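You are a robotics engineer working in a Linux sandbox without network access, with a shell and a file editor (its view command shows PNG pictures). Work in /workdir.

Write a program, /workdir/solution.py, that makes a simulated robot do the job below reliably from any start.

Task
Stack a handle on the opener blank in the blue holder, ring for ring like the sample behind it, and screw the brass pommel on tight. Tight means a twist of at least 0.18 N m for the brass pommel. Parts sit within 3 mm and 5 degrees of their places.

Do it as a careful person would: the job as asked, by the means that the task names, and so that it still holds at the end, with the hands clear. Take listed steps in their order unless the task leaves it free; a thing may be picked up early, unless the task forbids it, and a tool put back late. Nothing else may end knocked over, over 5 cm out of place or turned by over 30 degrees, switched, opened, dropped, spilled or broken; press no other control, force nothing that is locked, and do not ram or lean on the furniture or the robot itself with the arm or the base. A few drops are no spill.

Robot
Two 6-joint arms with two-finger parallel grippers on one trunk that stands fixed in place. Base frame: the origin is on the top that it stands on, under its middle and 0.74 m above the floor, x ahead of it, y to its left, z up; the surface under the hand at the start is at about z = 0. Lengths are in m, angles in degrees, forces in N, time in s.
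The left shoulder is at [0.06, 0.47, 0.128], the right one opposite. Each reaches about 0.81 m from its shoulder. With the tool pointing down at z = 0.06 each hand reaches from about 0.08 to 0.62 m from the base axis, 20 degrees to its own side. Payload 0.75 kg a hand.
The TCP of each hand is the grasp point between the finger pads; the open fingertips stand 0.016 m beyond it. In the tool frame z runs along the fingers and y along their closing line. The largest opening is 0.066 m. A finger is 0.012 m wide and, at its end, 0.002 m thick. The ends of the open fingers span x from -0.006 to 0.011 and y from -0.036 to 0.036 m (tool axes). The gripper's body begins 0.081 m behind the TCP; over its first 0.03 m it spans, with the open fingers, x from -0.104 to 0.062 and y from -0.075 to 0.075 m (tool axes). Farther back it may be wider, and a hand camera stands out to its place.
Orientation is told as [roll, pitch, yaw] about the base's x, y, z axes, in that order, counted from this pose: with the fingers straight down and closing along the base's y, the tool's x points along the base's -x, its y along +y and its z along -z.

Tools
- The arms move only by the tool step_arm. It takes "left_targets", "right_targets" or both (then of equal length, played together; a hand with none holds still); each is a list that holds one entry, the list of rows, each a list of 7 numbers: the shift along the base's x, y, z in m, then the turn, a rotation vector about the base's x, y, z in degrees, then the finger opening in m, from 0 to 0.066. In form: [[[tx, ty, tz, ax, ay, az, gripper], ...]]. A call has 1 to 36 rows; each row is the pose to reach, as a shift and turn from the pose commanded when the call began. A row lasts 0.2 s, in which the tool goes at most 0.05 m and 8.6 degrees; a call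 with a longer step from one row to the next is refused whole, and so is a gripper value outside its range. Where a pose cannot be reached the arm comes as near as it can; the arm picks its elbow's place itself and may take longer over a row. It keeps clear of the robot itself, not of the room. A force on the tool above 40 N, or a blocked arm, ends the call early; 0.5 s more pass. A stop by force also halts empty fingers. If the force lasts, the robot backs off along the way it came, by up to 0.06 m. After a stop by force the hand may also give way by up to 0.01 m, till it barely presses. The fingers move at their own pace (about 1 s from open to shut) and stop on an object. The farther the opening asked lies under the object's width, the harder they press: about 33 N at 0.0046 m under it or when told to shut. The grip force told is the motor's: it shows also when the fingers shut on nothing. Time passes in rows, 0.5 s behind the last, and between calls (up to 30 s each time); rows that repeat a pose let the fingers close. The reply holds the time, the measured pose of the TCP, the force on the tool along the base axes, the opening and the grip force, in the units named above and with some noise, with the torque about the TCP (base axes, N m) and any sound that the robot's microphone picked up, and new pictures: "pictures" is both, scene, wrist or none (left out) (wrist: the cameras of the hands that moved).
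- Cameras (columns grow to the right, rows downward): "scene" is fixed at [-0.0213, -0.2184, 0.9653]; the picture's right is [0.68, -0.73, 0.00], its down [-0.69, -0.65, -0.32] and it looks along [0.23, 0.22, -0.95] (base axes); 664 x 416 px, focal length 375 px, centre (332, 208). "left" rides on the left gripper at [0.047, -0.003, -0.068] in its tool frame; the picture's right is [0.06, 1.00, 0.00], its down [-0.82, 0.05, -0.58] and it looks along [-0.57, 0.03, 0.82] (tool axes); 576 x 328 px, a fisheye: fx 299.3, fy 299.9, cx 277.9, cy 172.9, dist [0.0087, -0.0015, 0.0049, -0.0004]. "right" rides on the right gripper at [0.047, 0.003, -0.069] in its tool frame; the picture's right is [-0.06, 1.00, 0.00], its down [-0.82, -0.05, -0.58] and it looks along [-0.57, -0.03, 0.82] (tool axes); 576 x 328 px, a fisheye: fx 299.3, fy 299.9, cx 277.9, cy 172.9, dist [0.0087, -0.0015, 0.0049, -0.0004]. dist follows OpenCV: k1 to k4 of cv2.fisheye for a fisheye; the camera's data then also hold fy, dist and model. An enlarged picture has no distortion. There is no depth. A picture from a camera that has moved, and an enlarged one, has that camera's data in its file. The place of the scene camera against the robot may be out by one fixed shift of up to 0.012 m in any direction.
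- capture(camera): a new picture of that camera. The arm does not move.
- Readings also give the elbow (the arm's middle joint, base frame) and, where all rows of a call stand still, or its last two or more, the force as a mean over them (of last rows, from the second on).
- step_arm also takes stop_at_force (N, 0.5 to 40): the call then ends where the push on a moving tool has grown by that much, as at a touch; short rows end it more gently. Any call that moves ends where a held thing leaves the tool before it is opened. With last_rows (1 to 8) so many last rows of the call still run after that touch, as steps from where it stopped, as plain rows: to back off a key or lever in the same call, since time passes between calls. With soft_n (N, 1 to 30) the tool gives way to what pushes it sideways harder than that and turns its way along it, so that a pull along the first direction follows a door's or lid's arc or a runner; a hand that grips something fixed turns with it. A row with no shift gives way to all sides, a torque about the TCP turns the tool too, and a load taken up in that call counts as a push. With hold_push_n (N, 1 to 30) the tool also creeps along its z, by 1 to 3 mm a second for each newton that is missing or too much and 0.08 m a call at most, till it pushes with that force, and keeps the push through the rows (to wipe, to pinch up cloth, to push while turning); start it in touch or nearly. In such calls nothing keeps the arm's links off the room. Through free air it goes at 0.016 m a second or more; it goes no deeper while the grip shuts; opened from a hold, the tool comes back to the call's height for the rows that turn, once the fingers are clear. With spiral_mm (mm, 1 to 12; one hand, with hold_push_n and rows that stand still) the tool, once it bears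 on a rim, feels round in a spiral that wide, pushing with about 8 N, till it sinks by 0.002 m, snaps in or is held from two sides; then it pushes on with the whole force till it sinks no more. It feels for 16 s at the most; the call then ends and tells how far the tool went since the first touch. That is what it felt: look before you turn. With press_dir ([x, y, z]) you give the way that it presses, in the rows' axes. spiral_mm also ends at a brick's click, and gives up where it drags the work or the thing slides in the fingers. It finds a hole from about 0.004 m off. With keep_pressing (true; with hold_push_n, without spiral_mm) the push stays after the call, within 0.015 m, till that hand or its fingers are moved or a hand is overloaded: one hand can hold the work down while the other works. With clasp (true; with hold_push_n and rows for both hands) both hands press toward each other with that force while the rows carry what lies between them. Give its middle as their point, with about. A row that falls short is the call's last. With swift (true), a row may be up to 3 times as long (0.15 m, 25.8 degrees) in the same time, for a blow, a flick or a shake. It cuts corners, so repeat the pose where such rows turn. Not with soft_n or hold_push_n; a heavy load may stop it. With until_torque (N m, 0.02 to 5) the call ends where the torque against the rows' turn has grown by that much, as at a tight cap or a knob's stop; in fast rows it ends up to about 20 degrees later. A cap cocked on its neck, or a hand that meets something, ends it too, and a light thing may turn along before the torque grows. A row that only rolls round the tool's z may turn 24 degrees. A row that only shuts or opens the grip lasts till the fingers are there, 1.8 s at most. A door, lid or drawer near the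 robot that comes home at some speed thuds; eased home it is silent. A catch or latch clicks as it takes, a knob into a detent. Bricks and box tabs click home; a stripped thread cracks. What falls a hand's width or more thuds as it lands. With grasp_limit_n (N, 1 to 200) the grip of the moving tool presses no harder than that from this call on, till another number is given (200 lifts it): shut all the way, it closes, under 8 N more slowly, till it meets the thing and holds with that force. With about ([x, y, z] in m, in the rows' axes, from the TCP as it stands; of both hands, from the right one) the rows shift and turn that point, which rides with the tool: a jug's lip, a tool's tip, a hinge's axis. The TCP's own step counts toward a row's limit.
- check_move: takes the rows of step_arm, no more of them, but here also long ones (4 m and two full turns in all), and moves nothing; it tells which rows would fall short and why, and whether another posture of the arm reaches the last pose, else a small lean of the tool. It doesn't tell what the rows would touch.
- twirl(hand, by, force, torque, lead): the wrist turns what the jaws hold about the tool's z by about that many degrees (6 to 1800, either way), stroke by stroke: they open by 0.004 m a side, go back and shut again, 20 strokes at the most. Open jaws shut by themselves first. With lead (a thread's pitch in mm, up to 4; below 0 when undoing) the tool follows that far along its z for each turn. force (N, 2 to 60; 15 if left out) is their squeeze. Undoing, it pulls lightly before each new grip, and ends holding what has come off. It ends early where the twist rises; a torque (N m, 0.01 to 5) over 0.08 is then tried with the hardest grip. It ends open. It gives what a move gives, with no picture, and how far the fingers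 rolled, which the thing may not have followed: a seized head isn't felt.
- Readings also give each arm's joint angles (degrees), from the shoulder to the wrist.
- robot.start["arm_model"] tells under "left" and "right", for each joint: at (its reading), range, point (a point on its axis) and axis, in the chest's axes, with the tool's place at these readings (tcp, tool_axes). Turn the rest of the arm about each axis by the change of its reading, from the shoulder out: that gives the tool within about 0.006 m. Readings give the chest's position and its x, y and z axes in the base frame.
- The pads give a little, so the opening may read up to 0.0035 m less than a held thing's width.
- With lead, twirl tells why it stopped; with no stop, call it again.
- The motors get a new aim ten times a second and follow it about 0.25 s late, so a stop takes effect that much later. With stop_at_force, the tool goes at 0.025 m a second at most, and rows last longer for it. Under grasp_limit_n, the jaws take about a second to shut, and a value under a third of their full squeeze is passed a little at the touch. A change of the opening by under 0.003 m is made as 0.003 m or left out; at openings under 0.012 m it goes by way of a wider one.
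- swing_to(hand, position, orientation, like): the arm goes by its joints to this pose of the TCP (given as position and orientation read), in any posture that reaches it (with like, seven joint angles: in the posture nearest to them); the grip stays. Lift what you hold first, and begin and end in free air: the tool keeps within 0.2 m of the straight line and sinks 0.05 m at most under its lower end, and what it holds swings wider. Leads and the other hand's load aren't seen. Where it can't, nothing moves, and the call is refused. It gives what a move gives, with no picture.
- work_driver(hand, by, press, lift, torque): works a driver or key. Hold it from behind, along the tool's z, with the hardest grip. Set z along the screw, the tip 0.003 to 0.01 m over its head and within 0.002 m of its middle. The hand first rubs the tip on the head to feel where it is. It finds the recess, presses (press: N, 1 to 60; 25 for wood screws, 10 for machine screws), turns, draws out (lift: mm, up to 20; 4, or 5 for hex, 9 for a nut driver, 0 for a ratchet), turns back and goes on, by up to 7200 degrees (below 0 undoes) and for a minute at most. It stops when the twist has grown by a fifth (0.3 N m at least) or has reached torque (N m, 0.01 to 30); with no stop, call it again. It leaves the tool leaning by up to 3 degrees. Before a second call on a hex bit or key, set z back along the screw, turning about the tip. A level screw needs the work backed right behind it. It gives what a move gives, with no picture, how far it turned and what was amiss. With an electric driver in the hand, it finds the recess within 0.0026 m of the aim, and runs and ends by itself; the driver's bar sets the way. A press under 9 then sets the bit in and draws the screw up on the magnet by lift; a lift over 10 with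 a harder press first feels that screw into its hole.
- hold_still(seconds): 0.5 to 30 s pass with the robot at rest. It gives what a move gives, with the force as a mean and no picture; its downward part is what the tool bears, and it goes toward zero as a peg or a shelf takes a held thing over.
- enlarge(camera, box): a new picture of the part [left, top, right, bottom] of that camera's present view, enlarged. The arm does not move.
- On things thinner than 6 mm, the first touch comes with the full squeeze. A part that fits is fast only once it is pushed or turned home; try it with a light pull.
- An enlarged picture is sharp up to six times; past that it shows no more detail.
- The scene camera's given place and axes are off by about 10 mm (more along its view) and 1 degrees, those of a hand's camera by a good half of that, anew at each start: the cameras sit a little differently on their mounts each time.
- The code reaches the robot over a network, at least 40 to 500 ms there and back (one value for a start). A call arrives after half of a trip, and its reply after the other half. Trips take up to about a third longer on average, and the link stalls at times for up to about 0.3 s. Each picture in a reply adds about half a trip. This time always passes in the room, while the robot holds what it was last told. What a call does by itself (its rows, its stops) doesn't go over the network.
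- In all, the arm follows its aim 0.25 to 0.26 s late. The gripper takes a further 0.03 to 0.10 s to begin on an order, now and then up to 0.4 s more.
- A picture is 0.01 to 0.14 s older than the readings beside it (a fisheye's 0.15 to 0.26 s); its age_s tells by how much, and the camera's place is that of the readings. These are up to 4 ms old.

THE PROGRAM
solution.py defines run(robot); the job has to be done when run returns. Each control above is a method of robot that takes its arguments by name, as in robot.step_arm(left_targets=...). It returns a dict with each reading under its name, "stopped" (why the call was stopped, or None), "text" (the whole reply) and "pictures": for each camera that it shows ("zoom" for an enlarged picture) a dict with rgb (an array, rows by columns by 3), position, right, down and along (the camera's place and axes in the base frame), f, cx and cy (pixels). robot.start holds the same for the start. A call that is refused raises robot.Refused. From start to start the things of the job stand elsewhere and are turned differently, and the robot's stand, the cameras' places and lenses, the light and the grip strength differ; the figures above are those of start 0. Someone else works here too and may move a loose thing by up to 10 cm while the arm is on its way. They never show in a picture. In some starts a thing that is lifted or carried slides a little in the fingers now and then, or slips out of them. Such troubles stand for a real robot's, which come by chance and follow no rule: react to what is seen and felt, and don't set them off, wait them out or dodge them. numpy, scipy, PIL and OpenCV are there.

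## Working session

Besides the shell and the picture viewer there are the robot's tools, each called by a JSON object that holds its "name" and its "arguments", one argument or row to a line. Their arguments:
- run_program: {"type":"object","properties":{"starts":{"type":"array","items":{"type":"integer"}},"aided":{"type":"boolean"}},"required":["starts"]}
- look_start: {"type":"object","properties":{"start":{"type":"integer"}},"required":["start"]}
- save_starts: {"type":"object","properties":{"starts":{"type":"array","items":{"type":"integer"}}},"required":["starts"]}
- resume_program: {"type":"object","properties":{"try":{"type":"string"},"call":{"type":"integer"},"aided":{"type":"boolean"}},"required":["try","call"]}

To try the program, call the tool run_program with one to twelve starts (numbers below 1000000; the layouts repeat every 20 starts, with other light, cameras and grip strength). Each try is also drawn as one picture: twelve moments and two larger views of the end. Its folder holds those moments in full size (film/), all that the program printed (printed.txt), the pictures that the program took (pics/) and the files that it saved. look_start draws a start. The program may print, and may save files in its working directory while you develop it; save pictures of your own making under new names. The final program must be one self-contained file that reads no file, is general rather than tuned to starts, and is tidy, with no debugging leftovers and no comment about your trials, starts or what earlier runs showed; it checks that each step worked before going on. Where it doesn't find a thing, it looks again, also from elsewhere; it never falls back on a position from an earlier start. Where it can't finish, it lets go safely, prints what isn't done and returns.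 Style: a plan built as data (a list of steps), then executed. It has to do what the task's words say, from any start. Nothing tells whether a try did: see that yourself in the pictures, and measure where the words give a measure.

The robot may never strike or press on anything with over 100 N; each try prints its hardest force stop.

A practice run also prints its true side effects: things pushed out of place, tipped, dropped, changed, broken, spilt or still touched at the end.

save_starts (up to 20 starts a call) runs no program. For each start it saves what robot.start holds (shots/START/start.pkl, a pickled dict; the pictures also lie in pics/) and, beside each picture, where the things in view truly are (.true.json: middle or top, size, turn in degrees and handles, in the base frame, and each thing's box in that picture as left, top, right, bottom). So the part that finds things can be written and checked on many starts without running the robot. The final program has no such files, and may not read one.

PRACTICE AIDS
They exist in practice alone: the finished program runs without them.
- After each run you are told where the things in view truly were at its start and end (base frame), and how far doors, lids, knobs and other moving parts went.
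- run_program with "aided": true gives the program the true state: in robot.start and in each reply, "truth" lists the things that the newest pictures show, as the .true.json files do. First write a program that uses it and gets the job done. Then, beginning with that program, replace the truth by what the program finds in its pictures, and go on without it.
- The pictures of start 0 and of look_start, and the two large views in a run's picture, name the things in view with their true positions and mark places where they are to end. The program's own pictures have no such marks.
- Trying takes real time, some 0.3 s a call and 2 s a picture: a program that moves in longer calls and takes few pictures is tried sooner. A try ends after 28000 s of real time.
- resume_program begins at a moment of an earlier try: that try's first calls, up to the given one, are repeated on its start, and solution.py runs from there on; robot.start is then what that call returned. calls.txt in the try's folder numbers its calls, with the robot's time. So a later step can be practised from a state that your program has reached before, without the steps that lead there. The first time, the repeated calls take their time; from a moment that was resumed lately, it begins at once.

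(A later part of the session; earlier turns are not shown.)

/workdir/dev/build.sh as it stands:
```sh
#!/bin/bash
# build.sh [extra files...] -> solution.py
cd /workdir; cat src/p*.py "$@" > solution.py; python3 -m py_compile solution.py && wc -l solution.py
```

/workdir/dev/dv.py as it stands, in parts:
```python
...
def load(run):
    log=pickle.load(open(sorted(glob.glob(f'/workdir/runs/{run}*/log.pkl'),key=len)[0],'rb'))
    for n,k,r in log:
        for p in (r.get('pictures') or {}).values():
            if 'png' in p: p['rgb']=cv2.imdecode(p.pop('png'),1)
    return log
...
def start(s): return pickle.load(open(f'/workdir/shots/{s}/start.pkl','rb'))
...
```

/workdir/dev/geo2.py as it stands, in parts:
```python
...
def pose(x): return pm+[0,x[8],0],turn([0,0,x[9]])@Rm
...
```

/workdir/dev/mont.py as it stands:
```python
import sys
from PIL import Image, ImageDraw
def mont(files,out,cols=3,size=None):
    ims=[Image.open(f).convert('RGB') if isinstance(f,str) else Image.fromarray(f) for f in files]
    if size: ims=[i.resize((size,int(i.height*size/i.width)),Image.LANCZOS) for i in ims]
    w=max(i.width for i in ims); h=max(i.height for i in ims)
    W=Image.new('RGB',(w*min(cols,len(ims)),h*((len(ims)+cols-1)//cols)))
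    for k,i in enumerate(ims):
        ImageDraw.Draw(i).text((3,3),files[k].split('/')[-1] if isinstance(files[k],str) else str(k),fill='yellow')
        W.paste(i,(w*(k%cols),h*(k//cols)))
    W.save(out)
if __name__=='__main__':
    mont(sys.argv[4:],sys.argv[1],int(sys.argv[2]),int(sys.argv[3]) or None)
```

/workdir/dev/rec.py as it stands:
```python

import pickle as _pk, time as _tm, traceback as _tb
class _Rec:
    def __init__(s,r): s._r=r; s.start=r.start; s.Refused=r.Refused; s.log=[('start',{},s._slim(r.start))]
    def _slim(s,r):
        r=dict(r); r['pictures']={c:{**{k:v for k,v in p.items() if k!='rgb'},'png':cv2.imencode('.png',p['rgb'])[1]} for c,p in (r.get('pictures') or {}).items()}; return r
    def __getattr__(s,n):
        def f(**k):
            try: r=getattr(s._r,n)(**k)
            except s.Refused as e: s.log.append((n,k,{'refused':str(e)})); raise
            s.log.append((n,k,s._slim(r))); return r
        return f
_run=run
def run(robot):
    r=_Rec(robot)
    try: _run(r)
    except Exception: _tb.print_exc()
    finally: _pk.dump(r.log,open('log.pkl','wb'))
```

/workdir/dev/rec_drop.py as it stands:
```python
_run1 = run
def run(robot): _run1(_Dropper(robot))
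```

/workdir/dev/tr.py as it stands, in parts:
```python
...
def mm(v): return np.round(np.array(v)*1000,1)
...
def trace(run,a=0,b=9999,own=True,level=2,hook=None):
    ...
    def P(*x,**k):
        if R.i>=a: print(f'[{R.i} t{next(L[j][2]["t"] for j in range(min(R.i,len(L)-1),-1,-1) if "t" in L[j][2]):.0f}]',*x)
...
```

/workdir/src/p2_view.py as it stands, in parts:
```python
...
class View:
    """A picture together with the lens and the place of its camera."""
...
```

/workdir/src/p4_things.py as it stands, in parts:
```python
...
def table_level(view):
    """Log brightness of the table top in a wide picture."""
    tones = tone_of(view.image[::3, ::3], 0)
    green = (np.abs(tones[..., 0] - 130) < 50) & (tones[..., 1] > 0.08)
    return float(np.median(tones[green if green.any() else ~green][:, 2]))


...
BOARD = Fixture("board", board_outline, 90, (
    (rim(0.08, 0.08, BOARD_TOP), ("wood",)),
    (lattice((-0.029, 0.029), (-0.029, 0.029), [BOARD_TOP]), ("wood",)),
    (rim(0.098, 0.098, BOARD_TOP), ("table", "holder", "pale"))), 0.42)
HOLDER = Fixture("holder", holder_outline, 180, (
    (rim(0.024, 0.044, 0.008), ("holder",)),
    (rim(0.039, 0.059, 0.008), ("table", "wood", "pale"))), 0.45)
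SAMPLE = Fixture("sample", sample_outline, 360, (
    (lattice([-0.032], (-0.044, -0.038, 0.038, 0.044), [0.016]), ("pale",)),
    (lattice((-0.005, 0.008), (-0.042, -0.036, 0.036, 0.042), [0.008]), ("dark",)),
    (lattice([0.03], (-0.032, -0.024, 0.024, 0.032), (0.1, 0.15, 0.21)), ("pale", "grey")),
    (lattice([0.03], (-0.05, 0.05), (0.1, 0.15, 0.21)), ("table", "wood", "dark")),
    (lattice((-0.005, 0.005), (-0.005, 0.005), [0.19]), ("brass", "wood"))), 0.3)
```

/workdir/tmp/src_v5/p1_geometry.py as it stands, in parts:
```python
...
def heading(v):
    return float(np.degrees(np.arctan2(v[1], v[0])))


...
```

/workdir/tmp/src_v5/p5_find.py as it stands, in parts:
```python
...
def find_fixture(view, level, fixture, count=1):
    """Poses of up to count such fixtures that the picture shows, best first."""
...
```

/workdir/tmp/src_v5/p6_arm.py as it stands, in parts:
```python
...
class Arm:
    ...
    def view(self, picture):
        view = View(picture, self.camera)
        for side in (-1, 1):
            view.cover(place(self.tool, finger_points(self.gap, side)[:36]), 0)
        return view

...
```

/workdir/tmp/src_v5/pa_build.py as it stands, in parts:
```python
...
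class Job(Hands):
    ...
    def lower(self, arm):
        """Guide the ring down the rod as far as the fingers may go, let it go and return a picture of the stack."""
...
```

View /workdir/tmp/m.png

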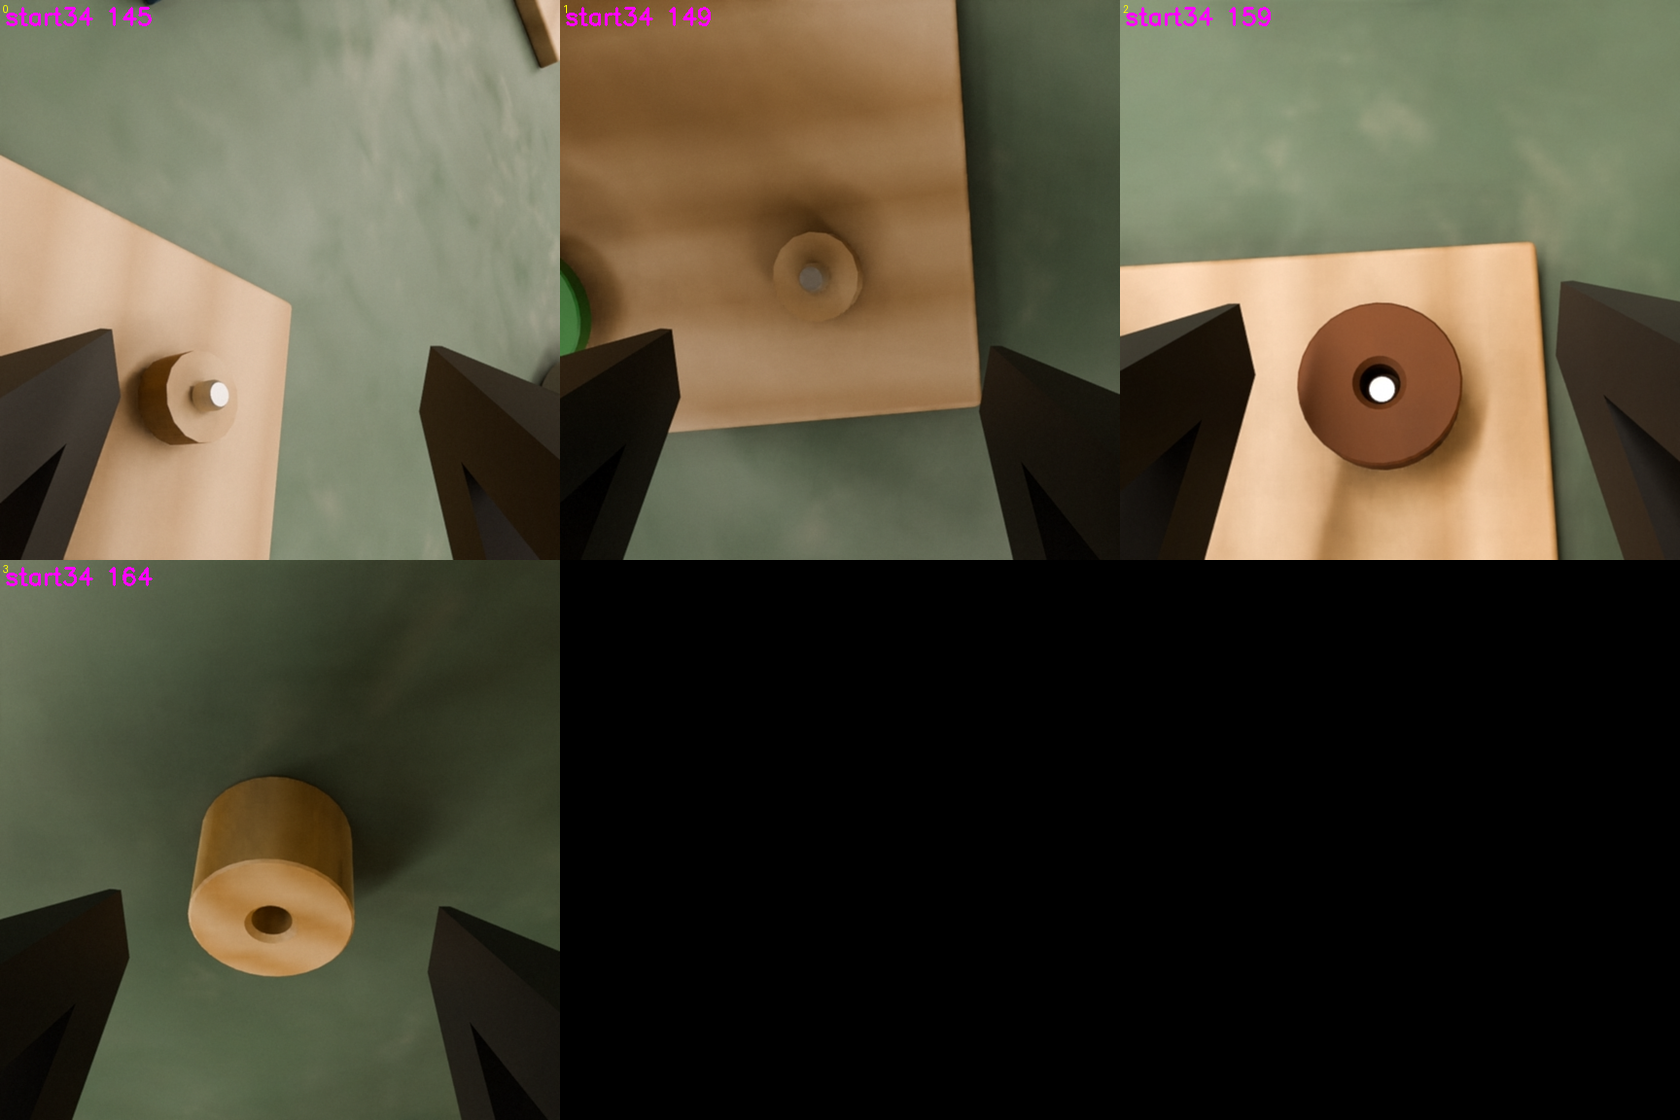

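```bash
cd /workdir; dev/build.sh dev/dropper.py dev/rec.py dev/rec_drop.py
```

```text
2154 solution.py
```

{"name": "run_program", "arguments": {
  "starts": [29,30,31,32]
}}

```text
start 29: the program ran to its end; ended at 1254 s after 664 calls; force stops 0; side effects: none; picture: runs/029_start29/film.png
truly, at the start (base frame, m): brass ferrule middle [0.328, 0.186, 0.023], turned -126.0 degrees; black spacer middle [0.128, -0.174, 0.02], turned -86.0 degrees; red spacer middle [0.247, 0.173, 0.02], turned -126.0 degrees; white spacer middle [0.194, -0.286, 0.02], turned -86.0 degrees; leather washer middle [0.409, 0.199, 0.022], turned -126.0 degrees; leather washer middle [0.136, -0.29, 0.022], turned -86.0 degrees; copper ring middle [0.315, 0.267, 0.02], turned -126.0 degrees; maple sleeve middle [0.139, -0.061, 0.01], turned 167.0 degrees; copper ring middle [0.186, -0.17, 0.02], turned -86.0 degrees; leather washer middle [0.342, 0.105, 0.022], turned -126.0 degrees; leather washer middle [0.244, -0.166, 0.022], turned -86.0 degrees; white spacer middle [0.132, -0.232, 0.02], turned -86.0 degrees; blue spacer middle [0.362, 0.233, 0.02], turned -126.0 degrees; black spacer middle [0.375, 0.152, 0.02], turned -126.0 degrees; brass pommel middle [0.206, -0.249, 0.018], turned 126.0 degrees; opener blank middle [0.25, 0.0, 0.1], turned -90.0 degrees
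truly, at the end (base frame, m): brass ferrule middle [0.25, 0.0, 0.082], turned -94.0 degrees; black spacer middle [0.25, -0.001, 0.089], turned -112.0 degrees; red spacer middle [0.25, -0.001, 0.094], turned -90.0 degrees; white spacer middle [0.25, -0.001, 0.099], turned -96.0 degrees; leather washer middle [0.25, -0.001, 0.134], turned -95.0 degrees; leather washer middle [0.25, -0.001, 0.106], turned -109.0 degrees; copper ring middle [0.25, 0.0, 0.127], turned -126.0 degrees; maple sleeve middle [0.098, 0.355, 0.013], turned 98.0 degrees; copper ring middle [0.25, -0.001, 0.122], turned -110.0 degrees; leather washer middle [0.25, 0.0, 0.143], turned -81.0 degrees; leather washer middle [0.25, -0.001, 0.115], turned -94.0 degrees; white spacer middle [0.132, -0.232, 0.02], turned -86.0 degrees; blue spacer middle [0.361, 0.234, 0.02], turned -126.0 degrees; black spacer middle [0.374, 0.153, 0.02], turned -125.0 degrees; brass pommel middle [0.205, -0.249, 0.018], turned 126.0 degrees; yellow spacer middle [0.251, -0.282, 0.02], turned -86.0 degrees
DEV drop at [ 0.149 -0.163  0.204] t 96.0
stack ring 2 (black spacer): the held thing left the tool
DEV drop at [ 0.256 -0.003  0.109] t 186.9
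DEV drop at [0.256 0.001 0.134] t 237.9
DEV drop at [0.261 0.008 0.228] t 279.9
stack ring 8 (maple sleeve): the held thing left the tool
stack ring 10 (leather washer): the leather washer doesn't show on the stack
DEV drop at [ 0.259 -0.004  0.245] t 383.7
stack ring 10 (leather washer): the held thing left the tool
DEV drop at [0.33  0.032 0.188] t 414.8
stack ring 10 (leather washer): the held thing left the tool
stack ring 10 (leather washer): the leather washer doesn't show on the stack
stack ring 10 (leather washer): no leather washer is found within reach
stack ring 10 (leather washer): no leather washer is found within reach
stack ring 10 (leather washer): no leather washer is found within reach
stack ring 10 (leather washer): no leather washer is found within reach
stack ring 10 (leather washer): no leather washer is found within reach
stack ring 10 (leather washer): no leather washer is found within reach
stack ring 10 (leather washer): no leather washer is found within reach
stack ring 10 (leather washer): no leather washer is found within reach
Not done: stack ring 10 (leather washer); stack ring 11 (leather washer); stack ring 12 (white spacer); stack ring 13 (blue spacer); stack ring 14 (black spacer); start the pommel on the rod; screw the pommel down; tighten the pommel; leave the handle upright; compare the handle with the sample

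start 30: the program ran to its end; ended at 153 s after 85 calls; force stops 0; side effects: none; picture: runs/029_start30/film.png
truly, at the start (base frame, m): brass ferrule middle [0.167, -0.227, 0.023], turned 126.0 degrees; black spacer middle [0.177, 0.184, 0.02], turned 103.0 degrees; red spacer middle [0.179, -0.146, 0.02], turned 126.0 degrees; white spacer middle [0.095, 0.285, 0.02], turned 103.0 degrees; leather washer middle [0.154, -0.308, 0.022], turned 126.0 degrees; leather washer middle [0.152, 0.297, 0.022], turned 103.0 degrees; copper ring middle [0.248, -0.239, 0.02], turned 126.0 degrees; maple sleeve middle [0.269, 0.228, 0.01], turned 30.0 degrees; copper ring middle [0.12, 0.172, 0.02], turned 103.0 degrees; leather washer middle [0.086, -0.214, 0.022], turned 126.0 degrees; leather washer middle [0.064, 0.159, 0.022], turned 103.0 degrees; white spacer middle [0.164, 0.241, 0.02], turned 103.0 degrees; blue spacer middle [0.201, -0.274, 0.02], turned 126.0 degrees; black spacer middle [0.12, -0.261, 0.02], turned 126.0 degrees; brass pommel middle [0.084, 0.325, 0.013], turned -160.0 degrees; green spacer middle [0.214, -0.193, 0.02], turned 126.0 degrees
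truly, at the end (base frame, m): brass ferrule middle [0.167, -0.227, 0.023], turned 126.0 degrees; black spacer middle [0.177, 0.184, 0.02], turned 103.0 degrees; red spacer middle [0.179, -0.146, 0.02], turned 126.0 degrees; white spacer middle [0.095, 0.285, 0.02], turned 103.0 degrees; leather washer middle [0.154, -0.308, 0.022], turned 126.0 degrees; leather washer middle [0.152, 0.297, 0.022], turned 103.0 degrees; copper ring middle [0.248, -0.239, 0.02], turned 126.0 degrees; maple sleeve middle [0.269, 0.228, 0.01], turned 30.0 degrees; copper ring middle [0.12, 0.172, 0.02], turned 103.0 degrees; leather washer middle [0.086, -0.214, 0.022], turned 126.0 degrees; leather washer middle [0.064, 0.159, 0.022], turned 103.0 degrees; white spacer middle [0.164, 0.241, 0.02], turned 103.0 degrees; blue spacer middle [0.201, -0.274, 0.02], turned 126.0 degrees; black spacer middle [0.12, -0.261, 0.02], turned 126.0 degrees; brass pommel middle [0.084, 0.325, 0.013], turned -160.0 degrees; left ring board middle [0.167, -0.227, 0.011], turned 126.0 degrees
find the boards, the holder and the sample: the boards, the holder and the sample aren't all to be seen
find the boards, the holder and the sample: the boards, the holder and the sample aren't all to be seen
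find the boards, the holder and the sample: the boards, the holder and the sample aren't all to be seen
Not done: find the boards, the holder and the sample; look over the left board; look over the right board; read the sample; stack the rings; screw the pommel on

start 31: the program ran to its end; ended at 1265 s after 557 calls; force stops 0; side effects: op ring0 on the floor; picture: runs/029_start31/film.png
truly, at the start (base frame, m): brass ferrule middle [0.4, 0.111, 0.023], turned -108.0 degrees; black spacer middle [0.309, -0.179, 0.02], turned -96.0 degrees; red spacer middle [0.327, 0.074, 0.02], turned -108.0 degrees; white spacer middle [0.354, -0.3, 0.02], turned -96.0 degrees; leather washer middle [0.474, 0.148, 0.022], turned -108.0 degrees; leather washer middle [0.296, -0.294, 0.022], turned -96.0 degrees; copper ring middle [0.363, 0.184, 0.02], turned -108.0 degrees; maple sleeve middle [0.254, -0.091, 0.01], turned -74.0 degrees; copper ring middle [0.366, -0.185, 0.02], turned -96.0 degrees; leather washer middle [0.438, 0.038, 0.022], turned -108.0 degrees; leather washer middle [0.424, -0.191, 0.022], turned -96.0 degrees; white spacer middle [0.302, -0.236, 0.02], turned -96.0 degrees; blue spacer middle [0.418, 0.166, 0.02], turned -108.0 degrees; black spacer middle [0.456, 0.093, 0.02], turned -108.0 degrees; brass pommel middle [0.36, -0.243, 0.026], turned -96.0 degrees; opener blank middle [0.3, -0.05, 0.1], turned -90.0 degrees
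truly, at the end (base frame, m): brass ferrule middle [0.722, 0.904, -0.734], turned -73.0 degrees; black spacer middle [0.309, -0.179, 0.02], turned -96.0 degrees; red spacer middle [0.327, 0.074, 0.02], turned -108.0 degrees; white spacer middle [0.354, -0.3, 0.02], turned -96.0 degrees; leather washer middle [0.473, 0.148, 0.022], turned -108.0 degrees; leather washer middle [0.296, -0.294, 0.022], turned -96.0 degrees; copper ring middle [0.363, 0.184, 0.02], turned -108.0 degrees; maple sleeve middle [0.254, -0.091, 0.01], turned -74.0 degrees; copper ring middle [0.366, -0.185, 0.02], turned -96.0 degrees; leather washer middle [0.438, 0.037, 0.022], turned -153.0 degrees; leather washer middle [0.424, -0.191, 0.022], turned -96.0 degrees; white spacer middle [0.302, -0.236, 0.02], turned -96.0 degrees; blue spacer middle [0.418, 0.166, 0.02], turned -108.0 degrees; black spacer middle [0.456, 0.093, 0.02], turned -119.0 degrees; brass pommel middle [0.36, -0.243, 0.026], turned -96.0 degrees; yellow spacer middle [0.412, -0.307, 0.02], turned -96.0 degrees
DEV drop at [ 0.299 -0.057  0.235] t 87.8
stack ring 1 (brass ferrule): the held thing left the tool
stack ring 1 (brass ferrule): no brass ferrule is found within reach
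stack ring 1 (brass ferrule): no brass ferrule is found within reach
stack ring 1 (brass ferrule): no brass ferrule is found within reach
stack ring 1 (brass ferrule): no brass ferrule is found within reach
stack ring 1 (brass ferrule): no brass ferrule is found within reach
stack ring 1 (brass ferrule): no brass ferrule is found within reach
stack ring 1 (brass ferrule): no brass ferrule is found within reach
stack ring 1 (brass ferrule): no brass ferrule is found within reach
stack ring 1 (brass ferrule): no brass ferrule is found within reach
stack ring 1 (brass ferrule): no brass ferrule is found within reach
stack ring 1 (brass ferrule): no brass ferrule is found within reach
Not done: stack ring 1 (brass ferrule); stack ring 2 (black spacer); stack ring 3 (red spacer); stack ring 4 (white spacer); stack ring 5 (leather washer); stack ring 6 (leather washer); stack ring 7 (copper ring); stack ring 8 (maple sleeve); stack ring 9 (copper ring); stack ring 10 (leather washer); stack ring 11 (leather washer); stack ring 12 (white spacer); stack ring 13 (blue spacer); stack ring 14 (black spacer); start the pommel on the rod; screw the pommel down; tighten the pommel; leave the handle upright; compare the handle with the sample

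start 32: the program ran to its end; ended at 1052 s after 616 calls; force stops 0; side effects: none; picture: runs/029_start32/film.png
truly, at the start (base frame, m): brass ferrule middle [0.334, 0.242, 0.023], turned -60.0 degrees; black spacer middle [0.243, -0.089, 0.02], turned -90.0 degrees; red spacer middle [0.313, 0.162, 0.02], turned -60.0 degrees; white spacer middle [0.301, -0.205, 0.02], turned -90.0 degrees; leather washer middle [0.355, 0.321, 0.022], turned -60.0 degrees; leather washer middle [0.243, -0.205, 0.022], turned -90.0 degrees; copper ring middle [0.255, 0.263, 0.02], turned -60.0 degrees; maple sleeve middle [0.267, -0.269, 0.01], turned -133.0 degrees; copper ring middle [0.301, -0.089, 0.02], turned -90.0 degrees; leather washer middle [0.414, 0.221, 0.022], turned -60.0 degrees; leather washer middle [0.359, -0.09, 0.022], turned -90.0 degrees; white spacer middle [0.243, -0.147, 0.02], turned -90.0 degrees; blue spacer middle [0.305, 0.292, 0.02], turned -60.0 degrees; black spacer middle [0.384, 0.271, 0.02], turned -60.0 degrees; brass pommel middle [0.317, -0.161, 0.018], turned -103.0 degrees; green spacer middle [0.284, 0.213, 0.02], turned -60.0 degrees
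truly, at the end (base frame, m): brass ferrule middle [0.3, 0.05, 0.082], turned -30.0 degrees; black spacer middle [0.3, 0.05, 0.18], turned -113.0 degrees; red spacer middle [0.3, 0.05, 0.094], turned -61.0 degrees; white spacer middle [0.3, 0.05, 0.17], turned -82.0 degrees; leather washer middle [0.3, 0.05, 0.115], turned -57.0 degrees; leather washer middle [0.3, 0.05, 0.106], turned -102.0 degrees; copper ring middle [0.3, 0.05, 0.122], turned -30.0 degrees; maple sleeve middle [0.3, 0.05, 0.134], turned -58.0 degrees; copper ring middle [0.3, 0.05, 0.147], turned 97.0 degrees; leather washer middle [0.3, 0.05, 0.154], turned -28.0 degrees; leather washer middle [0.3, 0.05, 0.163], turned -97.0 degrees; white spacer middle [0.3, 0.05, 0.099], turned -109.0 degrees; blue spacer middle [0.3, 0.05, 0.175], turned -15.0 degrees; black spacer middle [0.3, 0.05, 0.089], turned -31.0 degrees; brass pommel middle [0.207, 0.091, 0.009], turned -143.0 degrees; left ring board middle [0.334, 0.244, 0.011], turned -60.0 degrees
DEV drop at [0.297 0.05  0.121] t 62.8
DEV drop at [0.325 0.067 0.23 ] t 81.8
stack ring 2 (black spacer): the held thing left the tool
DEV drop at [0.313 0.138 0.248] t 137.7
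stack ring 3 (red spacer): the held thing left the tool
DEV drop at [0.375 0.254 0.119] t 243.7
stack ring 6 (leather washer): the held thing left the tool
DEV drop at [0.374 0.193 0.156] t 262.0
stack ring 6 (leather washer): the held thing left the tool
DEV drop at [ 0.304 -0.059  0.212] t 360.9
stack ring 9 (copper ring): the held thing left the tool
stack ring 9 (copper ring): the copper ring can't be reached as it lies
stack ring 9 (copper ring): no copper ring is found within reach
DEV drop at [ 0.27  -0.004  0.217] t 421.7
stack ring 9 (copper ring): the held thing left the tool
DEV drop at [0.326 0.057 0.228] t 479.1
stack ring 10 (leather washer): the held thing left the tool
DEV drop at [ 0.339 -0.009  0.196] t 537.5
stack ring 11 (leather washer): the held thing left the tool
DEV drop at [ 0.342 -0.026  0.207] t 564.6
stack ring 11 (leather washer): the held thing left the tool
DEV drop at [0.295 0.056 0.252] t 611.3
stack ring 12 (white spacer): the held thing left the tool
DEV drop at [0.336 0.15  0.176] t 684.1
stack ring 13 (blue spacer): the held thing left the tool
DEV drop at [0.301 0.039 0.231] t 713.1
stack ring 13 (blue spacer): the held thing left the tool
DEV drop at [ 0.253 -0.075  0.084] t 802.9
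start the pommel on the rod: the held thing left the tool
DEV drop at [ 0.184 -0.014  0.13 ] t 830.1
start the pommel on the rod: the held thing left the tool
start the pommel on the rod: the brass pommel can't be reached as it lies
start the pommel on the rod: the brass pommel isn't where it was
start the pommel on the rod: the brass pommel isn't where it was
start the pommel on the rod: the brass pommel isn't where it was
start the pommel on the rod: the brass pommel isn't where it was
start the pommel on the rod: the brass pommel caught on the rod's end
start the pommel on the rod: the pommel has turned in the fingers
start the pommel on the rod: the brass pommel caught on the rod's end
DEV drop at [0.2   0.088 0.083] t 1030.0
start the pommel on the rod: the held thing left the tool
start the pommel on the rod: the brass pommel isn't where it was
Not done: start the pommel on the rod; screw the pommel down; tighten the pommel; leave the handle upright; compare the handle with the sample
```

```bash
cd /workdir/dev; cat > d1.py <<'E'
from tr import *
ims=[]
def hook(M,P):
    f=M.find_fixture
    def g(view,level,fx,count=1):
        r=f(view,level,fx,count)
        from dataclasses import replace
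        P(fx.name,[mm(p[0])[:2] for p in r],'level',round(level,2))
        if fx.name=='board': ims.append(view.image.astype(np.uint8))
        return r
    M.find_fixture=g
trace('029_start30',0,24,own=True,level=1,hook=hook)
mont(ims[:6],'/workdir/tmp/m.png',3,620)
E
python3 d1.py
```

```text
[5 t5] board [array([106., 248.]), array([ 166., -220.])] level 4.72
[5 t5] holder [array([154.,  16.])] level 4.72
[5 t5] sample [array([-66., 148.])] level 4.72
[7 t10] board [array([ 142., -244.])] level 4.84
[7 t10] sample [] level 4.84
[9 t12] board [] level 4.84
[9 t12] sample [] level 4.84
[11 t14] board [array([ 98., 212.])] level 4.84
[11 t14] sample [] level 4.84
[14 t20] board [] level 4.92
[14 t20] sample [] level 4.92
[17 t27] board [] level 4.84
[17 t27] sample [] level 4.84
[19 t30] board [] level 4.84
[19 t30] sample [] level 4.84
[22 t34] board [] level 4.92
[22 t34] sample [] level 4.92
End 25 enlarge
```

View /workdir/tmp/m.png

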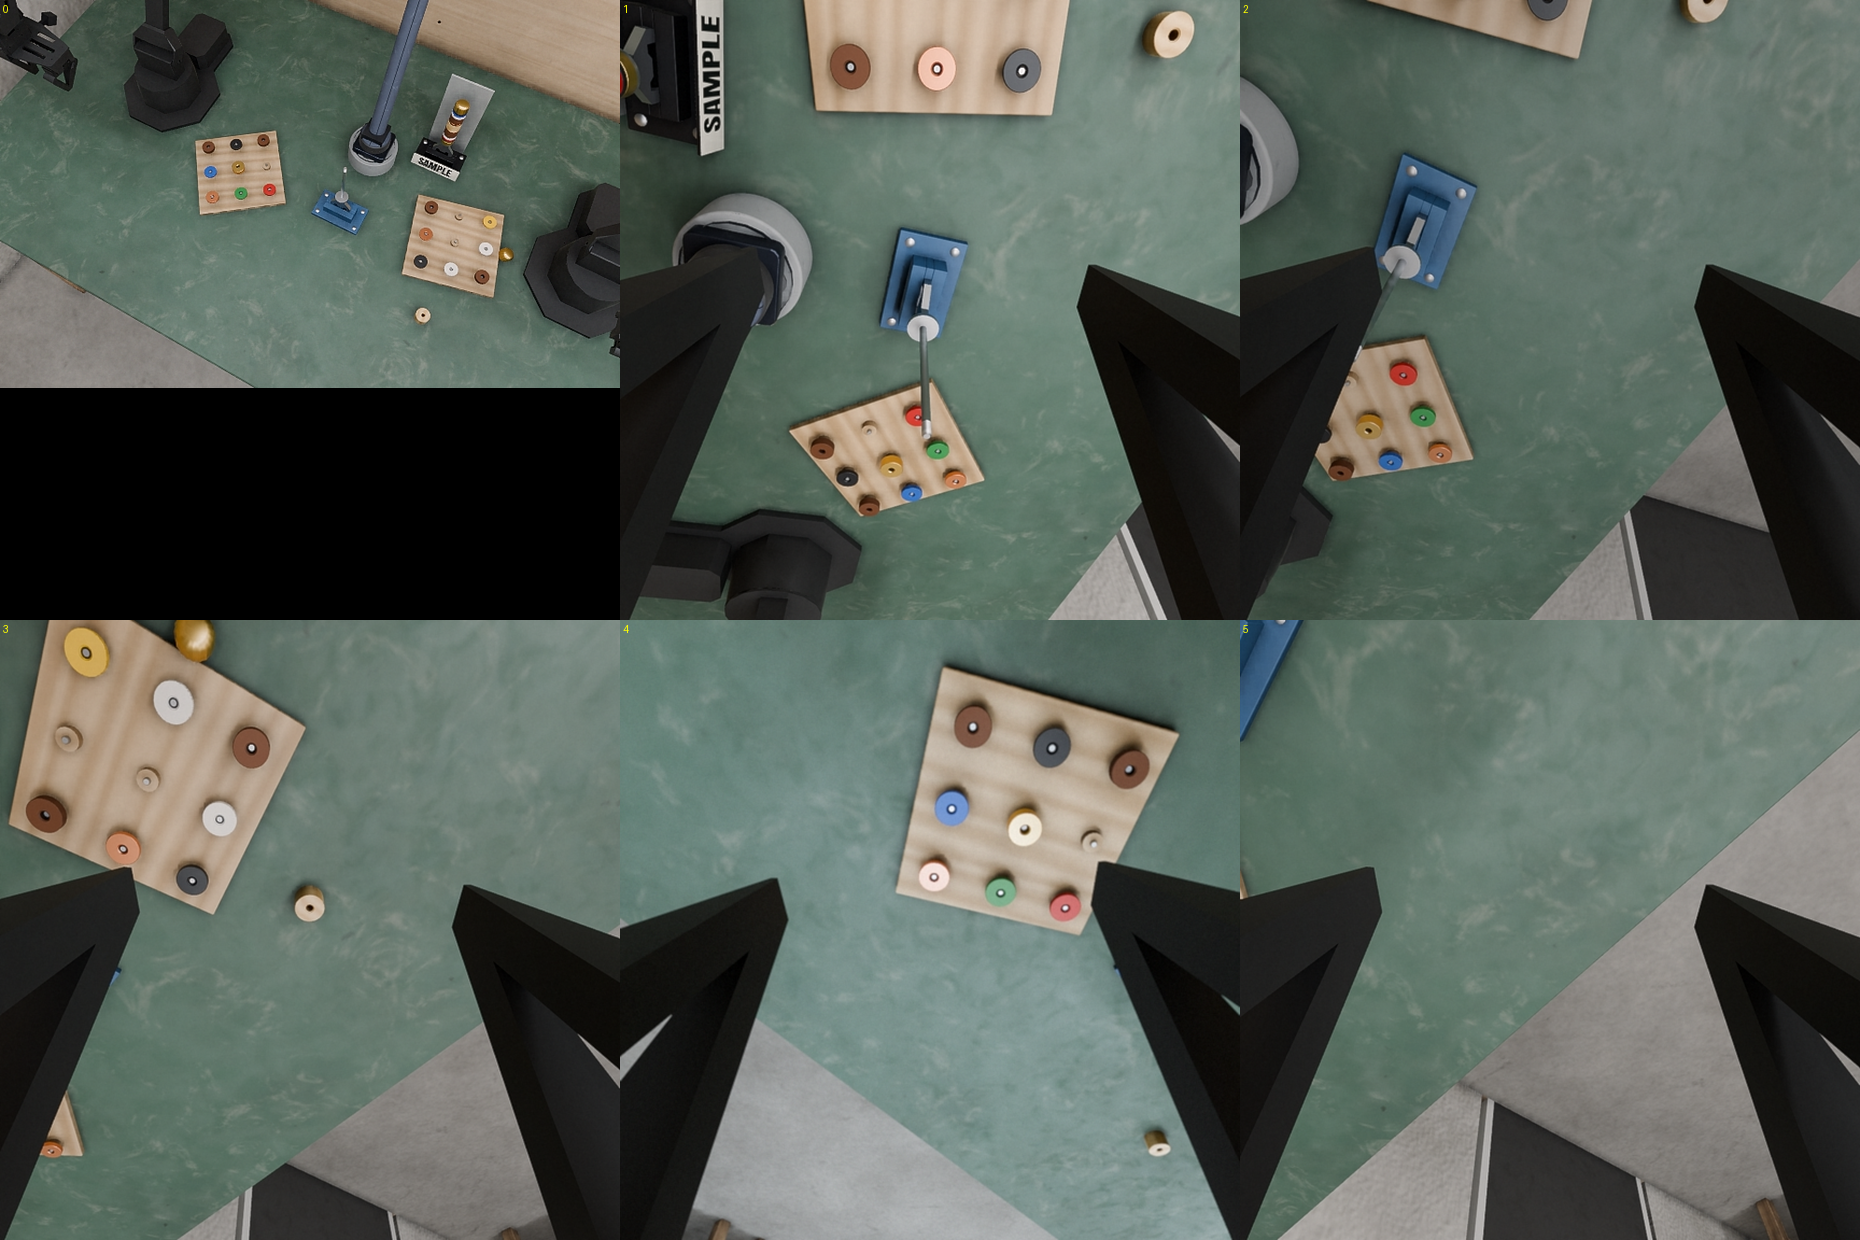

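```bash
cd /workdir/dev; cat > d1.py <<'E'
from dv import *
import pickle
ims=[]
for s in range(20):
    st=pickle.load(open(f'/workdir/shots/{s}/start.pkl','rb')); v=View(st['pictures']['scene']); lv=table_level(v)
    S=find_fixture(v,lv,SAMPLE,3); H=find_fixture(v,lv,HOLDER); B=find_fixture(v,lv,BOARD,2)
    T={t['name']:t for f in glob.glob(f'/workdir/shots/{s}/pics/*.true.json') for t in (lambda j:j if isinstance(j,list) else j.get('things',[]))(json.load(open(f)))}
    print(s,'cam',mm(v.pose[0]).round(0),'H',[mm(p[0])[:2] for p in H],'S',[(mm(p[0])[:2].tolist(),round(heading(p[1][:,0]))) for p in S],'B',len(B),[(k,np.round(t.get('centre',t.get('middle')),3).tolist()) for k,t in T.items() if 'sample' in k.lower()][:1])
    im=v.image.astype(np.uint8).copy(); ims.append(im)
mont(ims,'/workdir/tmp/m.png',5,400)
E
grep -n "^import\|^from\|^def mm" dv.py; python3 d1.py
```

```text
1:import sys,pickle,glob,json,time
3:from mont import mont
76:def mm(v): return np.round(np.array(v)*1000,1)
0 cam [ -21. -218.  965.] H [array([258., -20.])] S [([466.0, -140.0], 10)] B 2 []
1 cam [-335. -108. 1397.] H [] S [([306.0, -112.0], 0)] B 2 []
2 cam [-156.   19. 1140.] H [array([222., -16.])] S [([434.0, -148.0], 0)] B 2 []
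3 cam [-143. -240. 1312.] H [array([ 298., -120.])] S [([514.0, -248.0], 0)] B 1 []
4 cam [ -37. -180. 1052.] H [array([310.,  24.])] S [([522.0, -104.0], 0)] B 2 []
5 cam [   4.   -5. 1042.] H [array([246.,   8.])] S [([454.0, -120.0], 0)] B 2 []
6 cam [-162. -281. 1013.] H [array([182., -48.])] S [([394.0, -180.0], 0)] B 2 []
7 cam [-174.  -74. 1088.] H [array([142.,  84.])] S [([354.0, -44.0], 0)] B 2 []
8 cam [-345.  -15. 1364.] H [] S [([394.0, -108.0], 0)] B 2 []
9 cam [-46. 491. 820.] H [array([258.,  20.])] S [([466.0, -112.0], 0)] B 2 []
10 cam [ 444.   49. 1095.] H [array([178.,   8.])] S [([-30.0, 136.0], 180)] B 2 []
11 cam [-392.  644.  778.] H [array([282., -40.])] S [([502.0, -176.0], 0)] B 2 []
12 cam [ -12.   92. 1032.] H [array([298.,  52.])] S [([510.0, -76.0], 0)] B 2 []
13 cam [-166. -121. 1081.] H [array([202.,  56.])] S [([410.0, -76.0], 0)] B 2 []
14 cam [-118.  169. 1009.] H [array([254.,  44.])] S [([466.0, -84.0], 0)] B 2 []
15 cam [-141.   17. 1134.] H [array([222., -12.])] S [([434.0, -140.0], 0)] B 2 []
16 cam [-273.  520.  636.] H [array([206., -12.])] S [] B 1 []
17 cam [ -85.  -58. 1102.] H [array([266., 104.])] S [([470.0, -32.0], 0)] B 2 []
18 cam [-295.   27. 1475.] H [array([202., -12.])] S [([414.0, -144.0], 0)] B 2 []
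19 cam [ -93.   36. 1078.] H [array([206.,  -8.])] S [([414.0, -140.0], 0)] B 2 []
```

View /workdir/tmp/m.png

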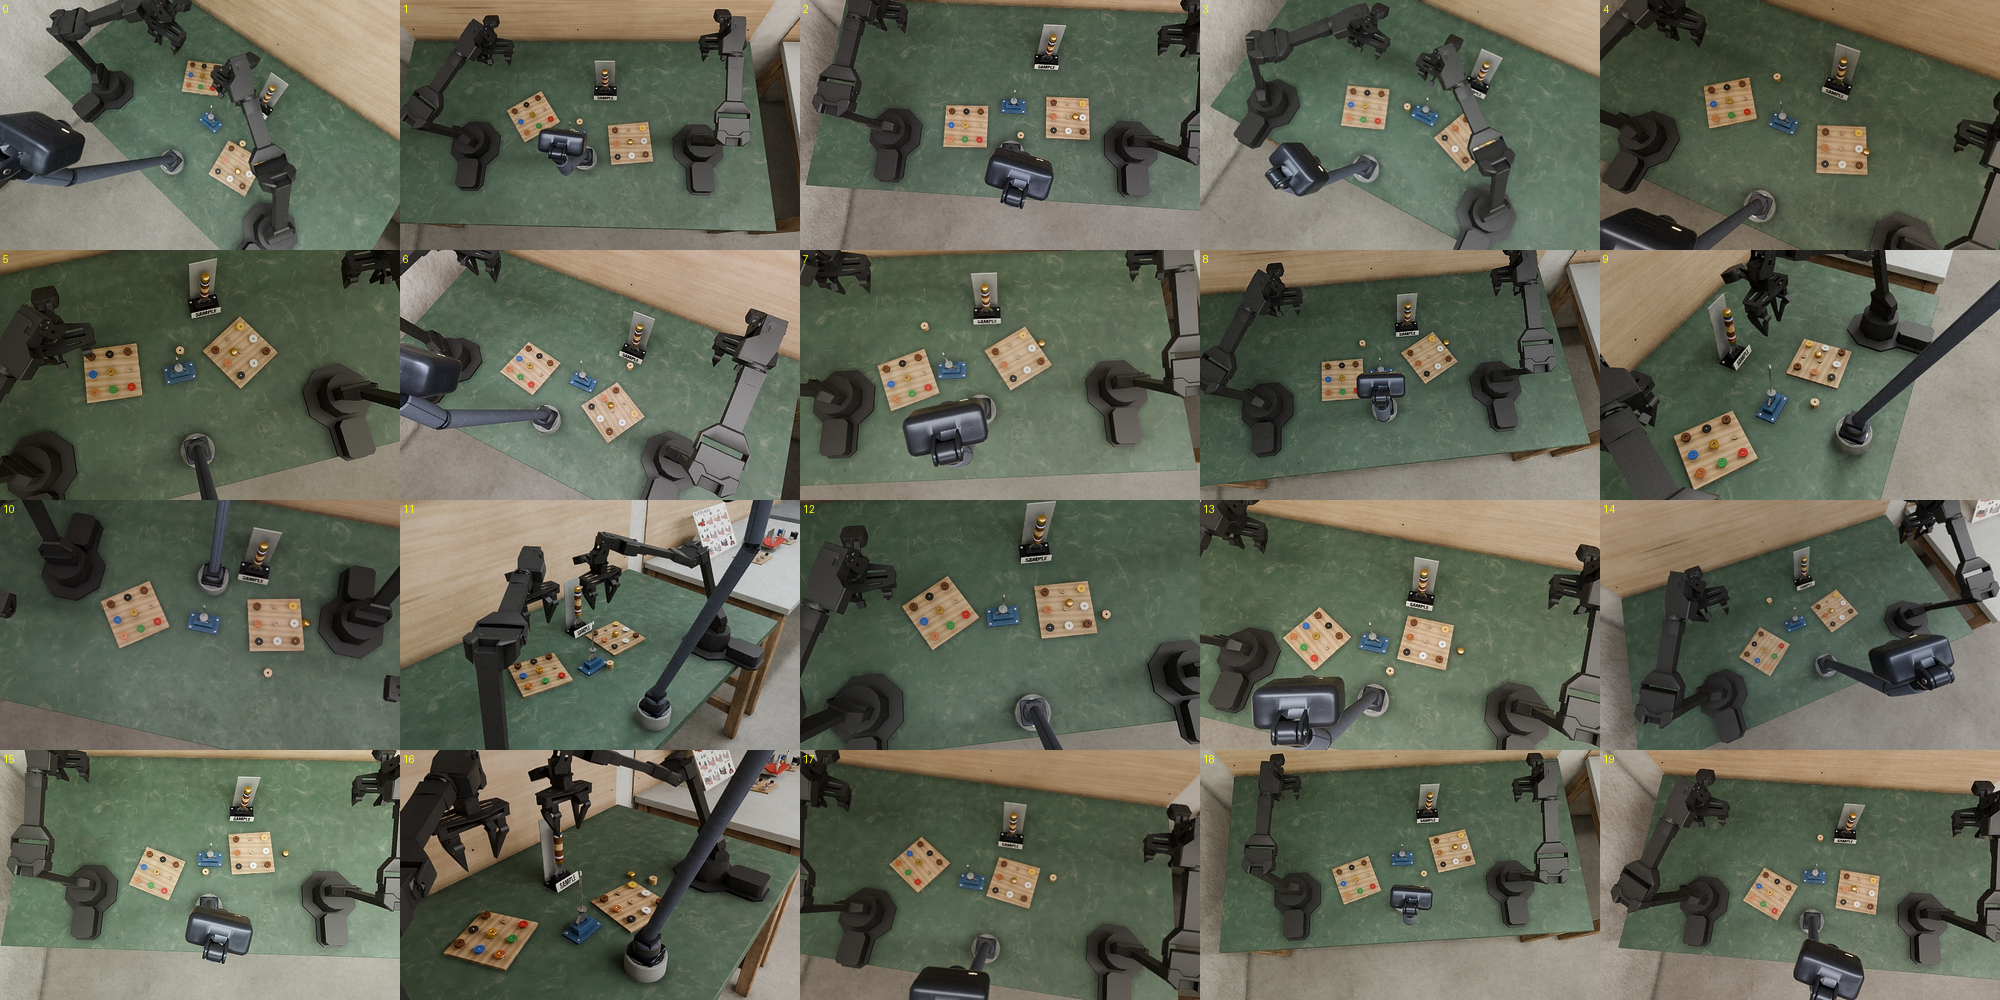

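```bash
cd /workdir/dev; cat dv.py; cat collect.py; ls /workdir/tmp/sets
```

```text
import sys,pickle,glob,json,time
sys.path.insert(0,'/workdir/dev')
from mont import mont
for f in sorted(glob.glob('/workdir/src/p*.py')): exec(compile(open(f).read(),f,'exec'))
np.set_printoptions(precision=4,suppress=True,linewidth=220)
def load(run):
    log=pickle.load(open(sorted(glob.glob(f'/workdir/runs/{run}*/log.pkl'),key=len)[0],'rb'))
    for n,k,r in log:
        for p in (r.get('pictures') or {}).values():
            if 'png' in p: p['rgb']=cv2.imdecode(p.pop('png'),1)
    return log
class End(BaseException): pass
class Replay:
    class Refused(Exception): pass
    def __init__(s,log): s.log=log; s.start=log[0][2]; s.i=0
    def __getattr__(s,n):
        def f(**k):
            s.i+=1
            if s.i>=len(s.log) or s.log[s.i][0]!=n: raise End(f'{s.i} {n}')
            if 'refused' in s.log[s.i][2]: raise s.Refused(s.log[s.i][2]['refused'])
            return s.log[s.i][2]
        return f
def pics(log): return [(i,c,p) for i,(n,k,r) in enumerate(log) for c,p in (r.get('pictures') or {}).items()]
def start(s): return pickle.load(open(f'/workdir/shots/{s}/start.pkl','rb'))
def truth(s):
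    T={}
    for f in glob.glob(f'/workdir/shots/{s}/pics/*.true.json'):
        d=json.load(open(f)); d=d if isinstance(d,list) else d.get('things',d)
        for t in d: T[(t['name'],tuple(t['centre']))]=t
    return list(T.values())
def draw(v,uv,col=(255,0,255),scale=1,im=None):
    im=cv2.resize(v.image.astype(np.uint8),None,fx=scale,fy=scale,interpolation=cv2.INTER_CUBIC) if im is None else im
    for x in uv:
        if np.abs(x).max()<5000: cv2.circle(im,tuple(int(k) for k in np.round((x+.5)*scale-.5)),1 if scale>1 else 0,col,-1)
    return im
def crop(im,uv,pad=20,size=500):
    c=(uv.min(0)+uv.max(0))/2; h=(uv.max(0)-uv.min(0)).max()/2+pad; k=size/2/h
    M=np.array([[k,0,size/2-k*c[0]],[0,k,size/2-k*c[1]]]); return cv2.warpAffine(im,M,(size,size),flags=cv2.INTER_CUBIC),uv*k+M[:,2]
def show(v,outline,pose,size=500,pad=20,col=(255,0,255)):
    uv=v.trace(outline,pose)[1]; ins=uv[((uv>0)&(uv<v.size)).all(1)]
    im,_=crop(v.image.astype(np.uint8),ins,pad,size); c=(ins.min(0)+ins.max(0))/2; k=size/2/((ins.max(0)-ins.min(0)).max()/2+pad)
    for x in (uv-c)*k+size/2:
        if np.abs(x).max()<5000: cv2.circle(im,tuple(int(round(t)) for t in x),1,col,-1)
    return im
def fitdims(D,model,x,sig,reaches=(6,6,4,4,3,3,2,2,2)):
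    """D: list of [view,pose,spread,arg]; model(x,eye,arg)->outline ; joint refinement"""
    x=np.array(x,float); x0=x.copy(); P0=[d[1] for d in D]; n=len(x)
    for reach in reaches:
        rows=[];rhs=[];W=[]
        for k,(v,pose,sp,arg) in enumerate(D):
            ol=lambda e,x=x:model(x,e,arg); off,uv,nr=v.trace(ol,pose); d,w=v.edges(uv,nr,reach)
            J=np.zeros((len(d),n+6*len(D))); g=((v.project(pose[0]+off+1e-5*np.eye(3)[:,None])-uv)*nr).sum(2).T/1e-5
            J[:,n+6*k:n+6*k+6]=np.c_[g,np.cross(off,g)]
            for i in range(n):
                for e in (1e-7,-1e-7):
                    o2=v.trace(lambda ey:model(x+np.eye(n)[i]*e,ey,arg),pose)[0]
                    if len(o2)==len(off): J[:,i]=((o2-off)*g).sum(1)/e; break
            rows.append(J);rhs.append(d);W.append(w)
        J=np.vstack(rows);d=np.concatenate(rhs);w=np.concatenate(W)
        S=np.diag(1/np.concatenate([np.ones(n)*sig]+[dd[2] for dd in D])**2); e0=np.concatenate([x0-x]+[difference(p,dd[1]) for p,dd in zip(P0,D)]); t=np.zeros(J.shape[1])
        for _ in range(5):
            r=d-J@t; ww=w/(1+(3*r/reach)**2)**2; H=J.T@(J*ww[:,None])+S; t=np.linalg.solve(H,J.T@(ww*d)+S@e0)
        x=x+t[:n]
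        for k,dd in enumerate(D): dd[1]=nudged(dd[1],t[n+6*k:n+6*k+6])
    print('dims',x*1000,'\n  sd',np.sqrt(np.diag(np.linalg.inv(H)))[:n]*1000,'med',np.median(np.abs(r[w>0])))
    return x
def mkview(d):
    v=View(dict(rgb=cv2.imdecode(d['png'],1),f=d['focal'][0],fy=d['focal'][1],cx=d['centre'][0],cy=d['centre'][1],right=[1,0,0],down=[0,1,0],along=[0,0,1],position=[0,0,0]),d['pose'])
    v.covered[:]=cv2.imdecode(d['covered'],0); return v
def mkbench(d):
    b=Bench([np.array([.06,.47,.128]),np.array([.06,-.47,.128])]); b.boards=list(d['boards']); b.holder=d['holder']; b.sample=d['sample']; b.stacked=list(d['stacked']); b.parts=[Part(k,p,dict(x)) for k,p,x in d['parts']]; return b
def cases(name,runs='*'):
    for f in sorted(glob.glob(f'/workdir/tmp/sets/{runs}.pkl')):
        for d in pickle.load(open(f,'rb')):
            if d['name']==name: yield d
def mm(v): return np.round(np.array(v)*1000,1)
"""collect.py RUN... : store the inputs of the perception calls in tmp/sets/RUN.pkl"""
from tr import *
import copy,os
os.makedirs('/workdir/tmp/sets',exist_ok=True)
def slim(v): return dict(png=cv2.imencode('.png',v.image.astype(np.uint8))[1],focal=v.focal,centre=v.centre,pose=v.pose,covered=cv2.imencode('.png',v.covered)[1])
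def bench(b): return dict(boards=list(b.boards),holder=b.holder,sample=b.sample,stacked=list(b.stacked),parts=[(p.kind,p.pose,dict(p.doubt)) for p in b.parts])
for run in sys.argv[1:]:
    D=[]
    def hook(M,P):
        last={}
        wrap(M.Arm,'look',lambda r,s,arm,*x:last.update(v=slim(r),i=M.R.i))
        def rec(name,**k): D.append(dict(name=name,run=run,i=M.R.i,**k)); return D[-1]
        f0=M.Job.inspect
        def insp(J,arm,part):
            d=dict(kind=part.kind,pose=part.pose,level=arm.level,bench=bench(J.bench),drift=arm.drift,out=None)
            try: r=f0(J,arm,part); d['out']=(shifted(r.pose,arm.drift)); return r
            finally: rec('inspect',view=last['v'],**d)
        M.Job.inspect=insp
        f1=M.Job.measure_tip
        def tip(J,arm,v):
            d=dict(view=slim(v),tip=J.rod_end(arm),bench=bench(J.bench),side=arm.side,first=arm.rod_drift is None,level=arm.level,out=None)
            try: f1(J,arm,v); d['out']=J.rod_end(arm)
            finally: rec('tip',**d)
        M.Job.measure_tip=tip
        f2=M.Job.measure_load
        def ld(J,arm,v):
            d=dict(view=slim(v),kind=arm.load.kind,pose=arm.load.pose,tool=arm.tool,level=arm.level,out=None)
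            try: f2(J,arm,v); d['out']=arm.load.pose
            finally: rec('load',**d)
        M.Job.measure_load=ld
        wrap(M.Job,'note_parts',None,lambda J,arm,v,pt,sought=None:rec('note',view=slim(v),point=pt,sought=sought,level=arm.level,bench=bench(J.bench)))
        if hasattr(M.Job,'find_pommel'): wrap(M.Job,'find_pommel',lambda r,s,J,arm:rec('pommel',view=last['v'],pose=s,out=J.pommel,level=arm.level),lambda J,arm:J.pommel)
    with contextlib.redirect_stdout(io.StringIO()): trace(run,9999,9999,level=0,hook=hook)
    pickle.dump(D,open(f'/workdir/tmp/sets/{run}.pkl','wb')); print(run,len(D))
018_start1.pkl
018_start3.pkl
026_start20.pkl
026_start24.pkl
026_start27.pkl
026_start34.pkl
027_start2.pkl
027_start5.pkl
```

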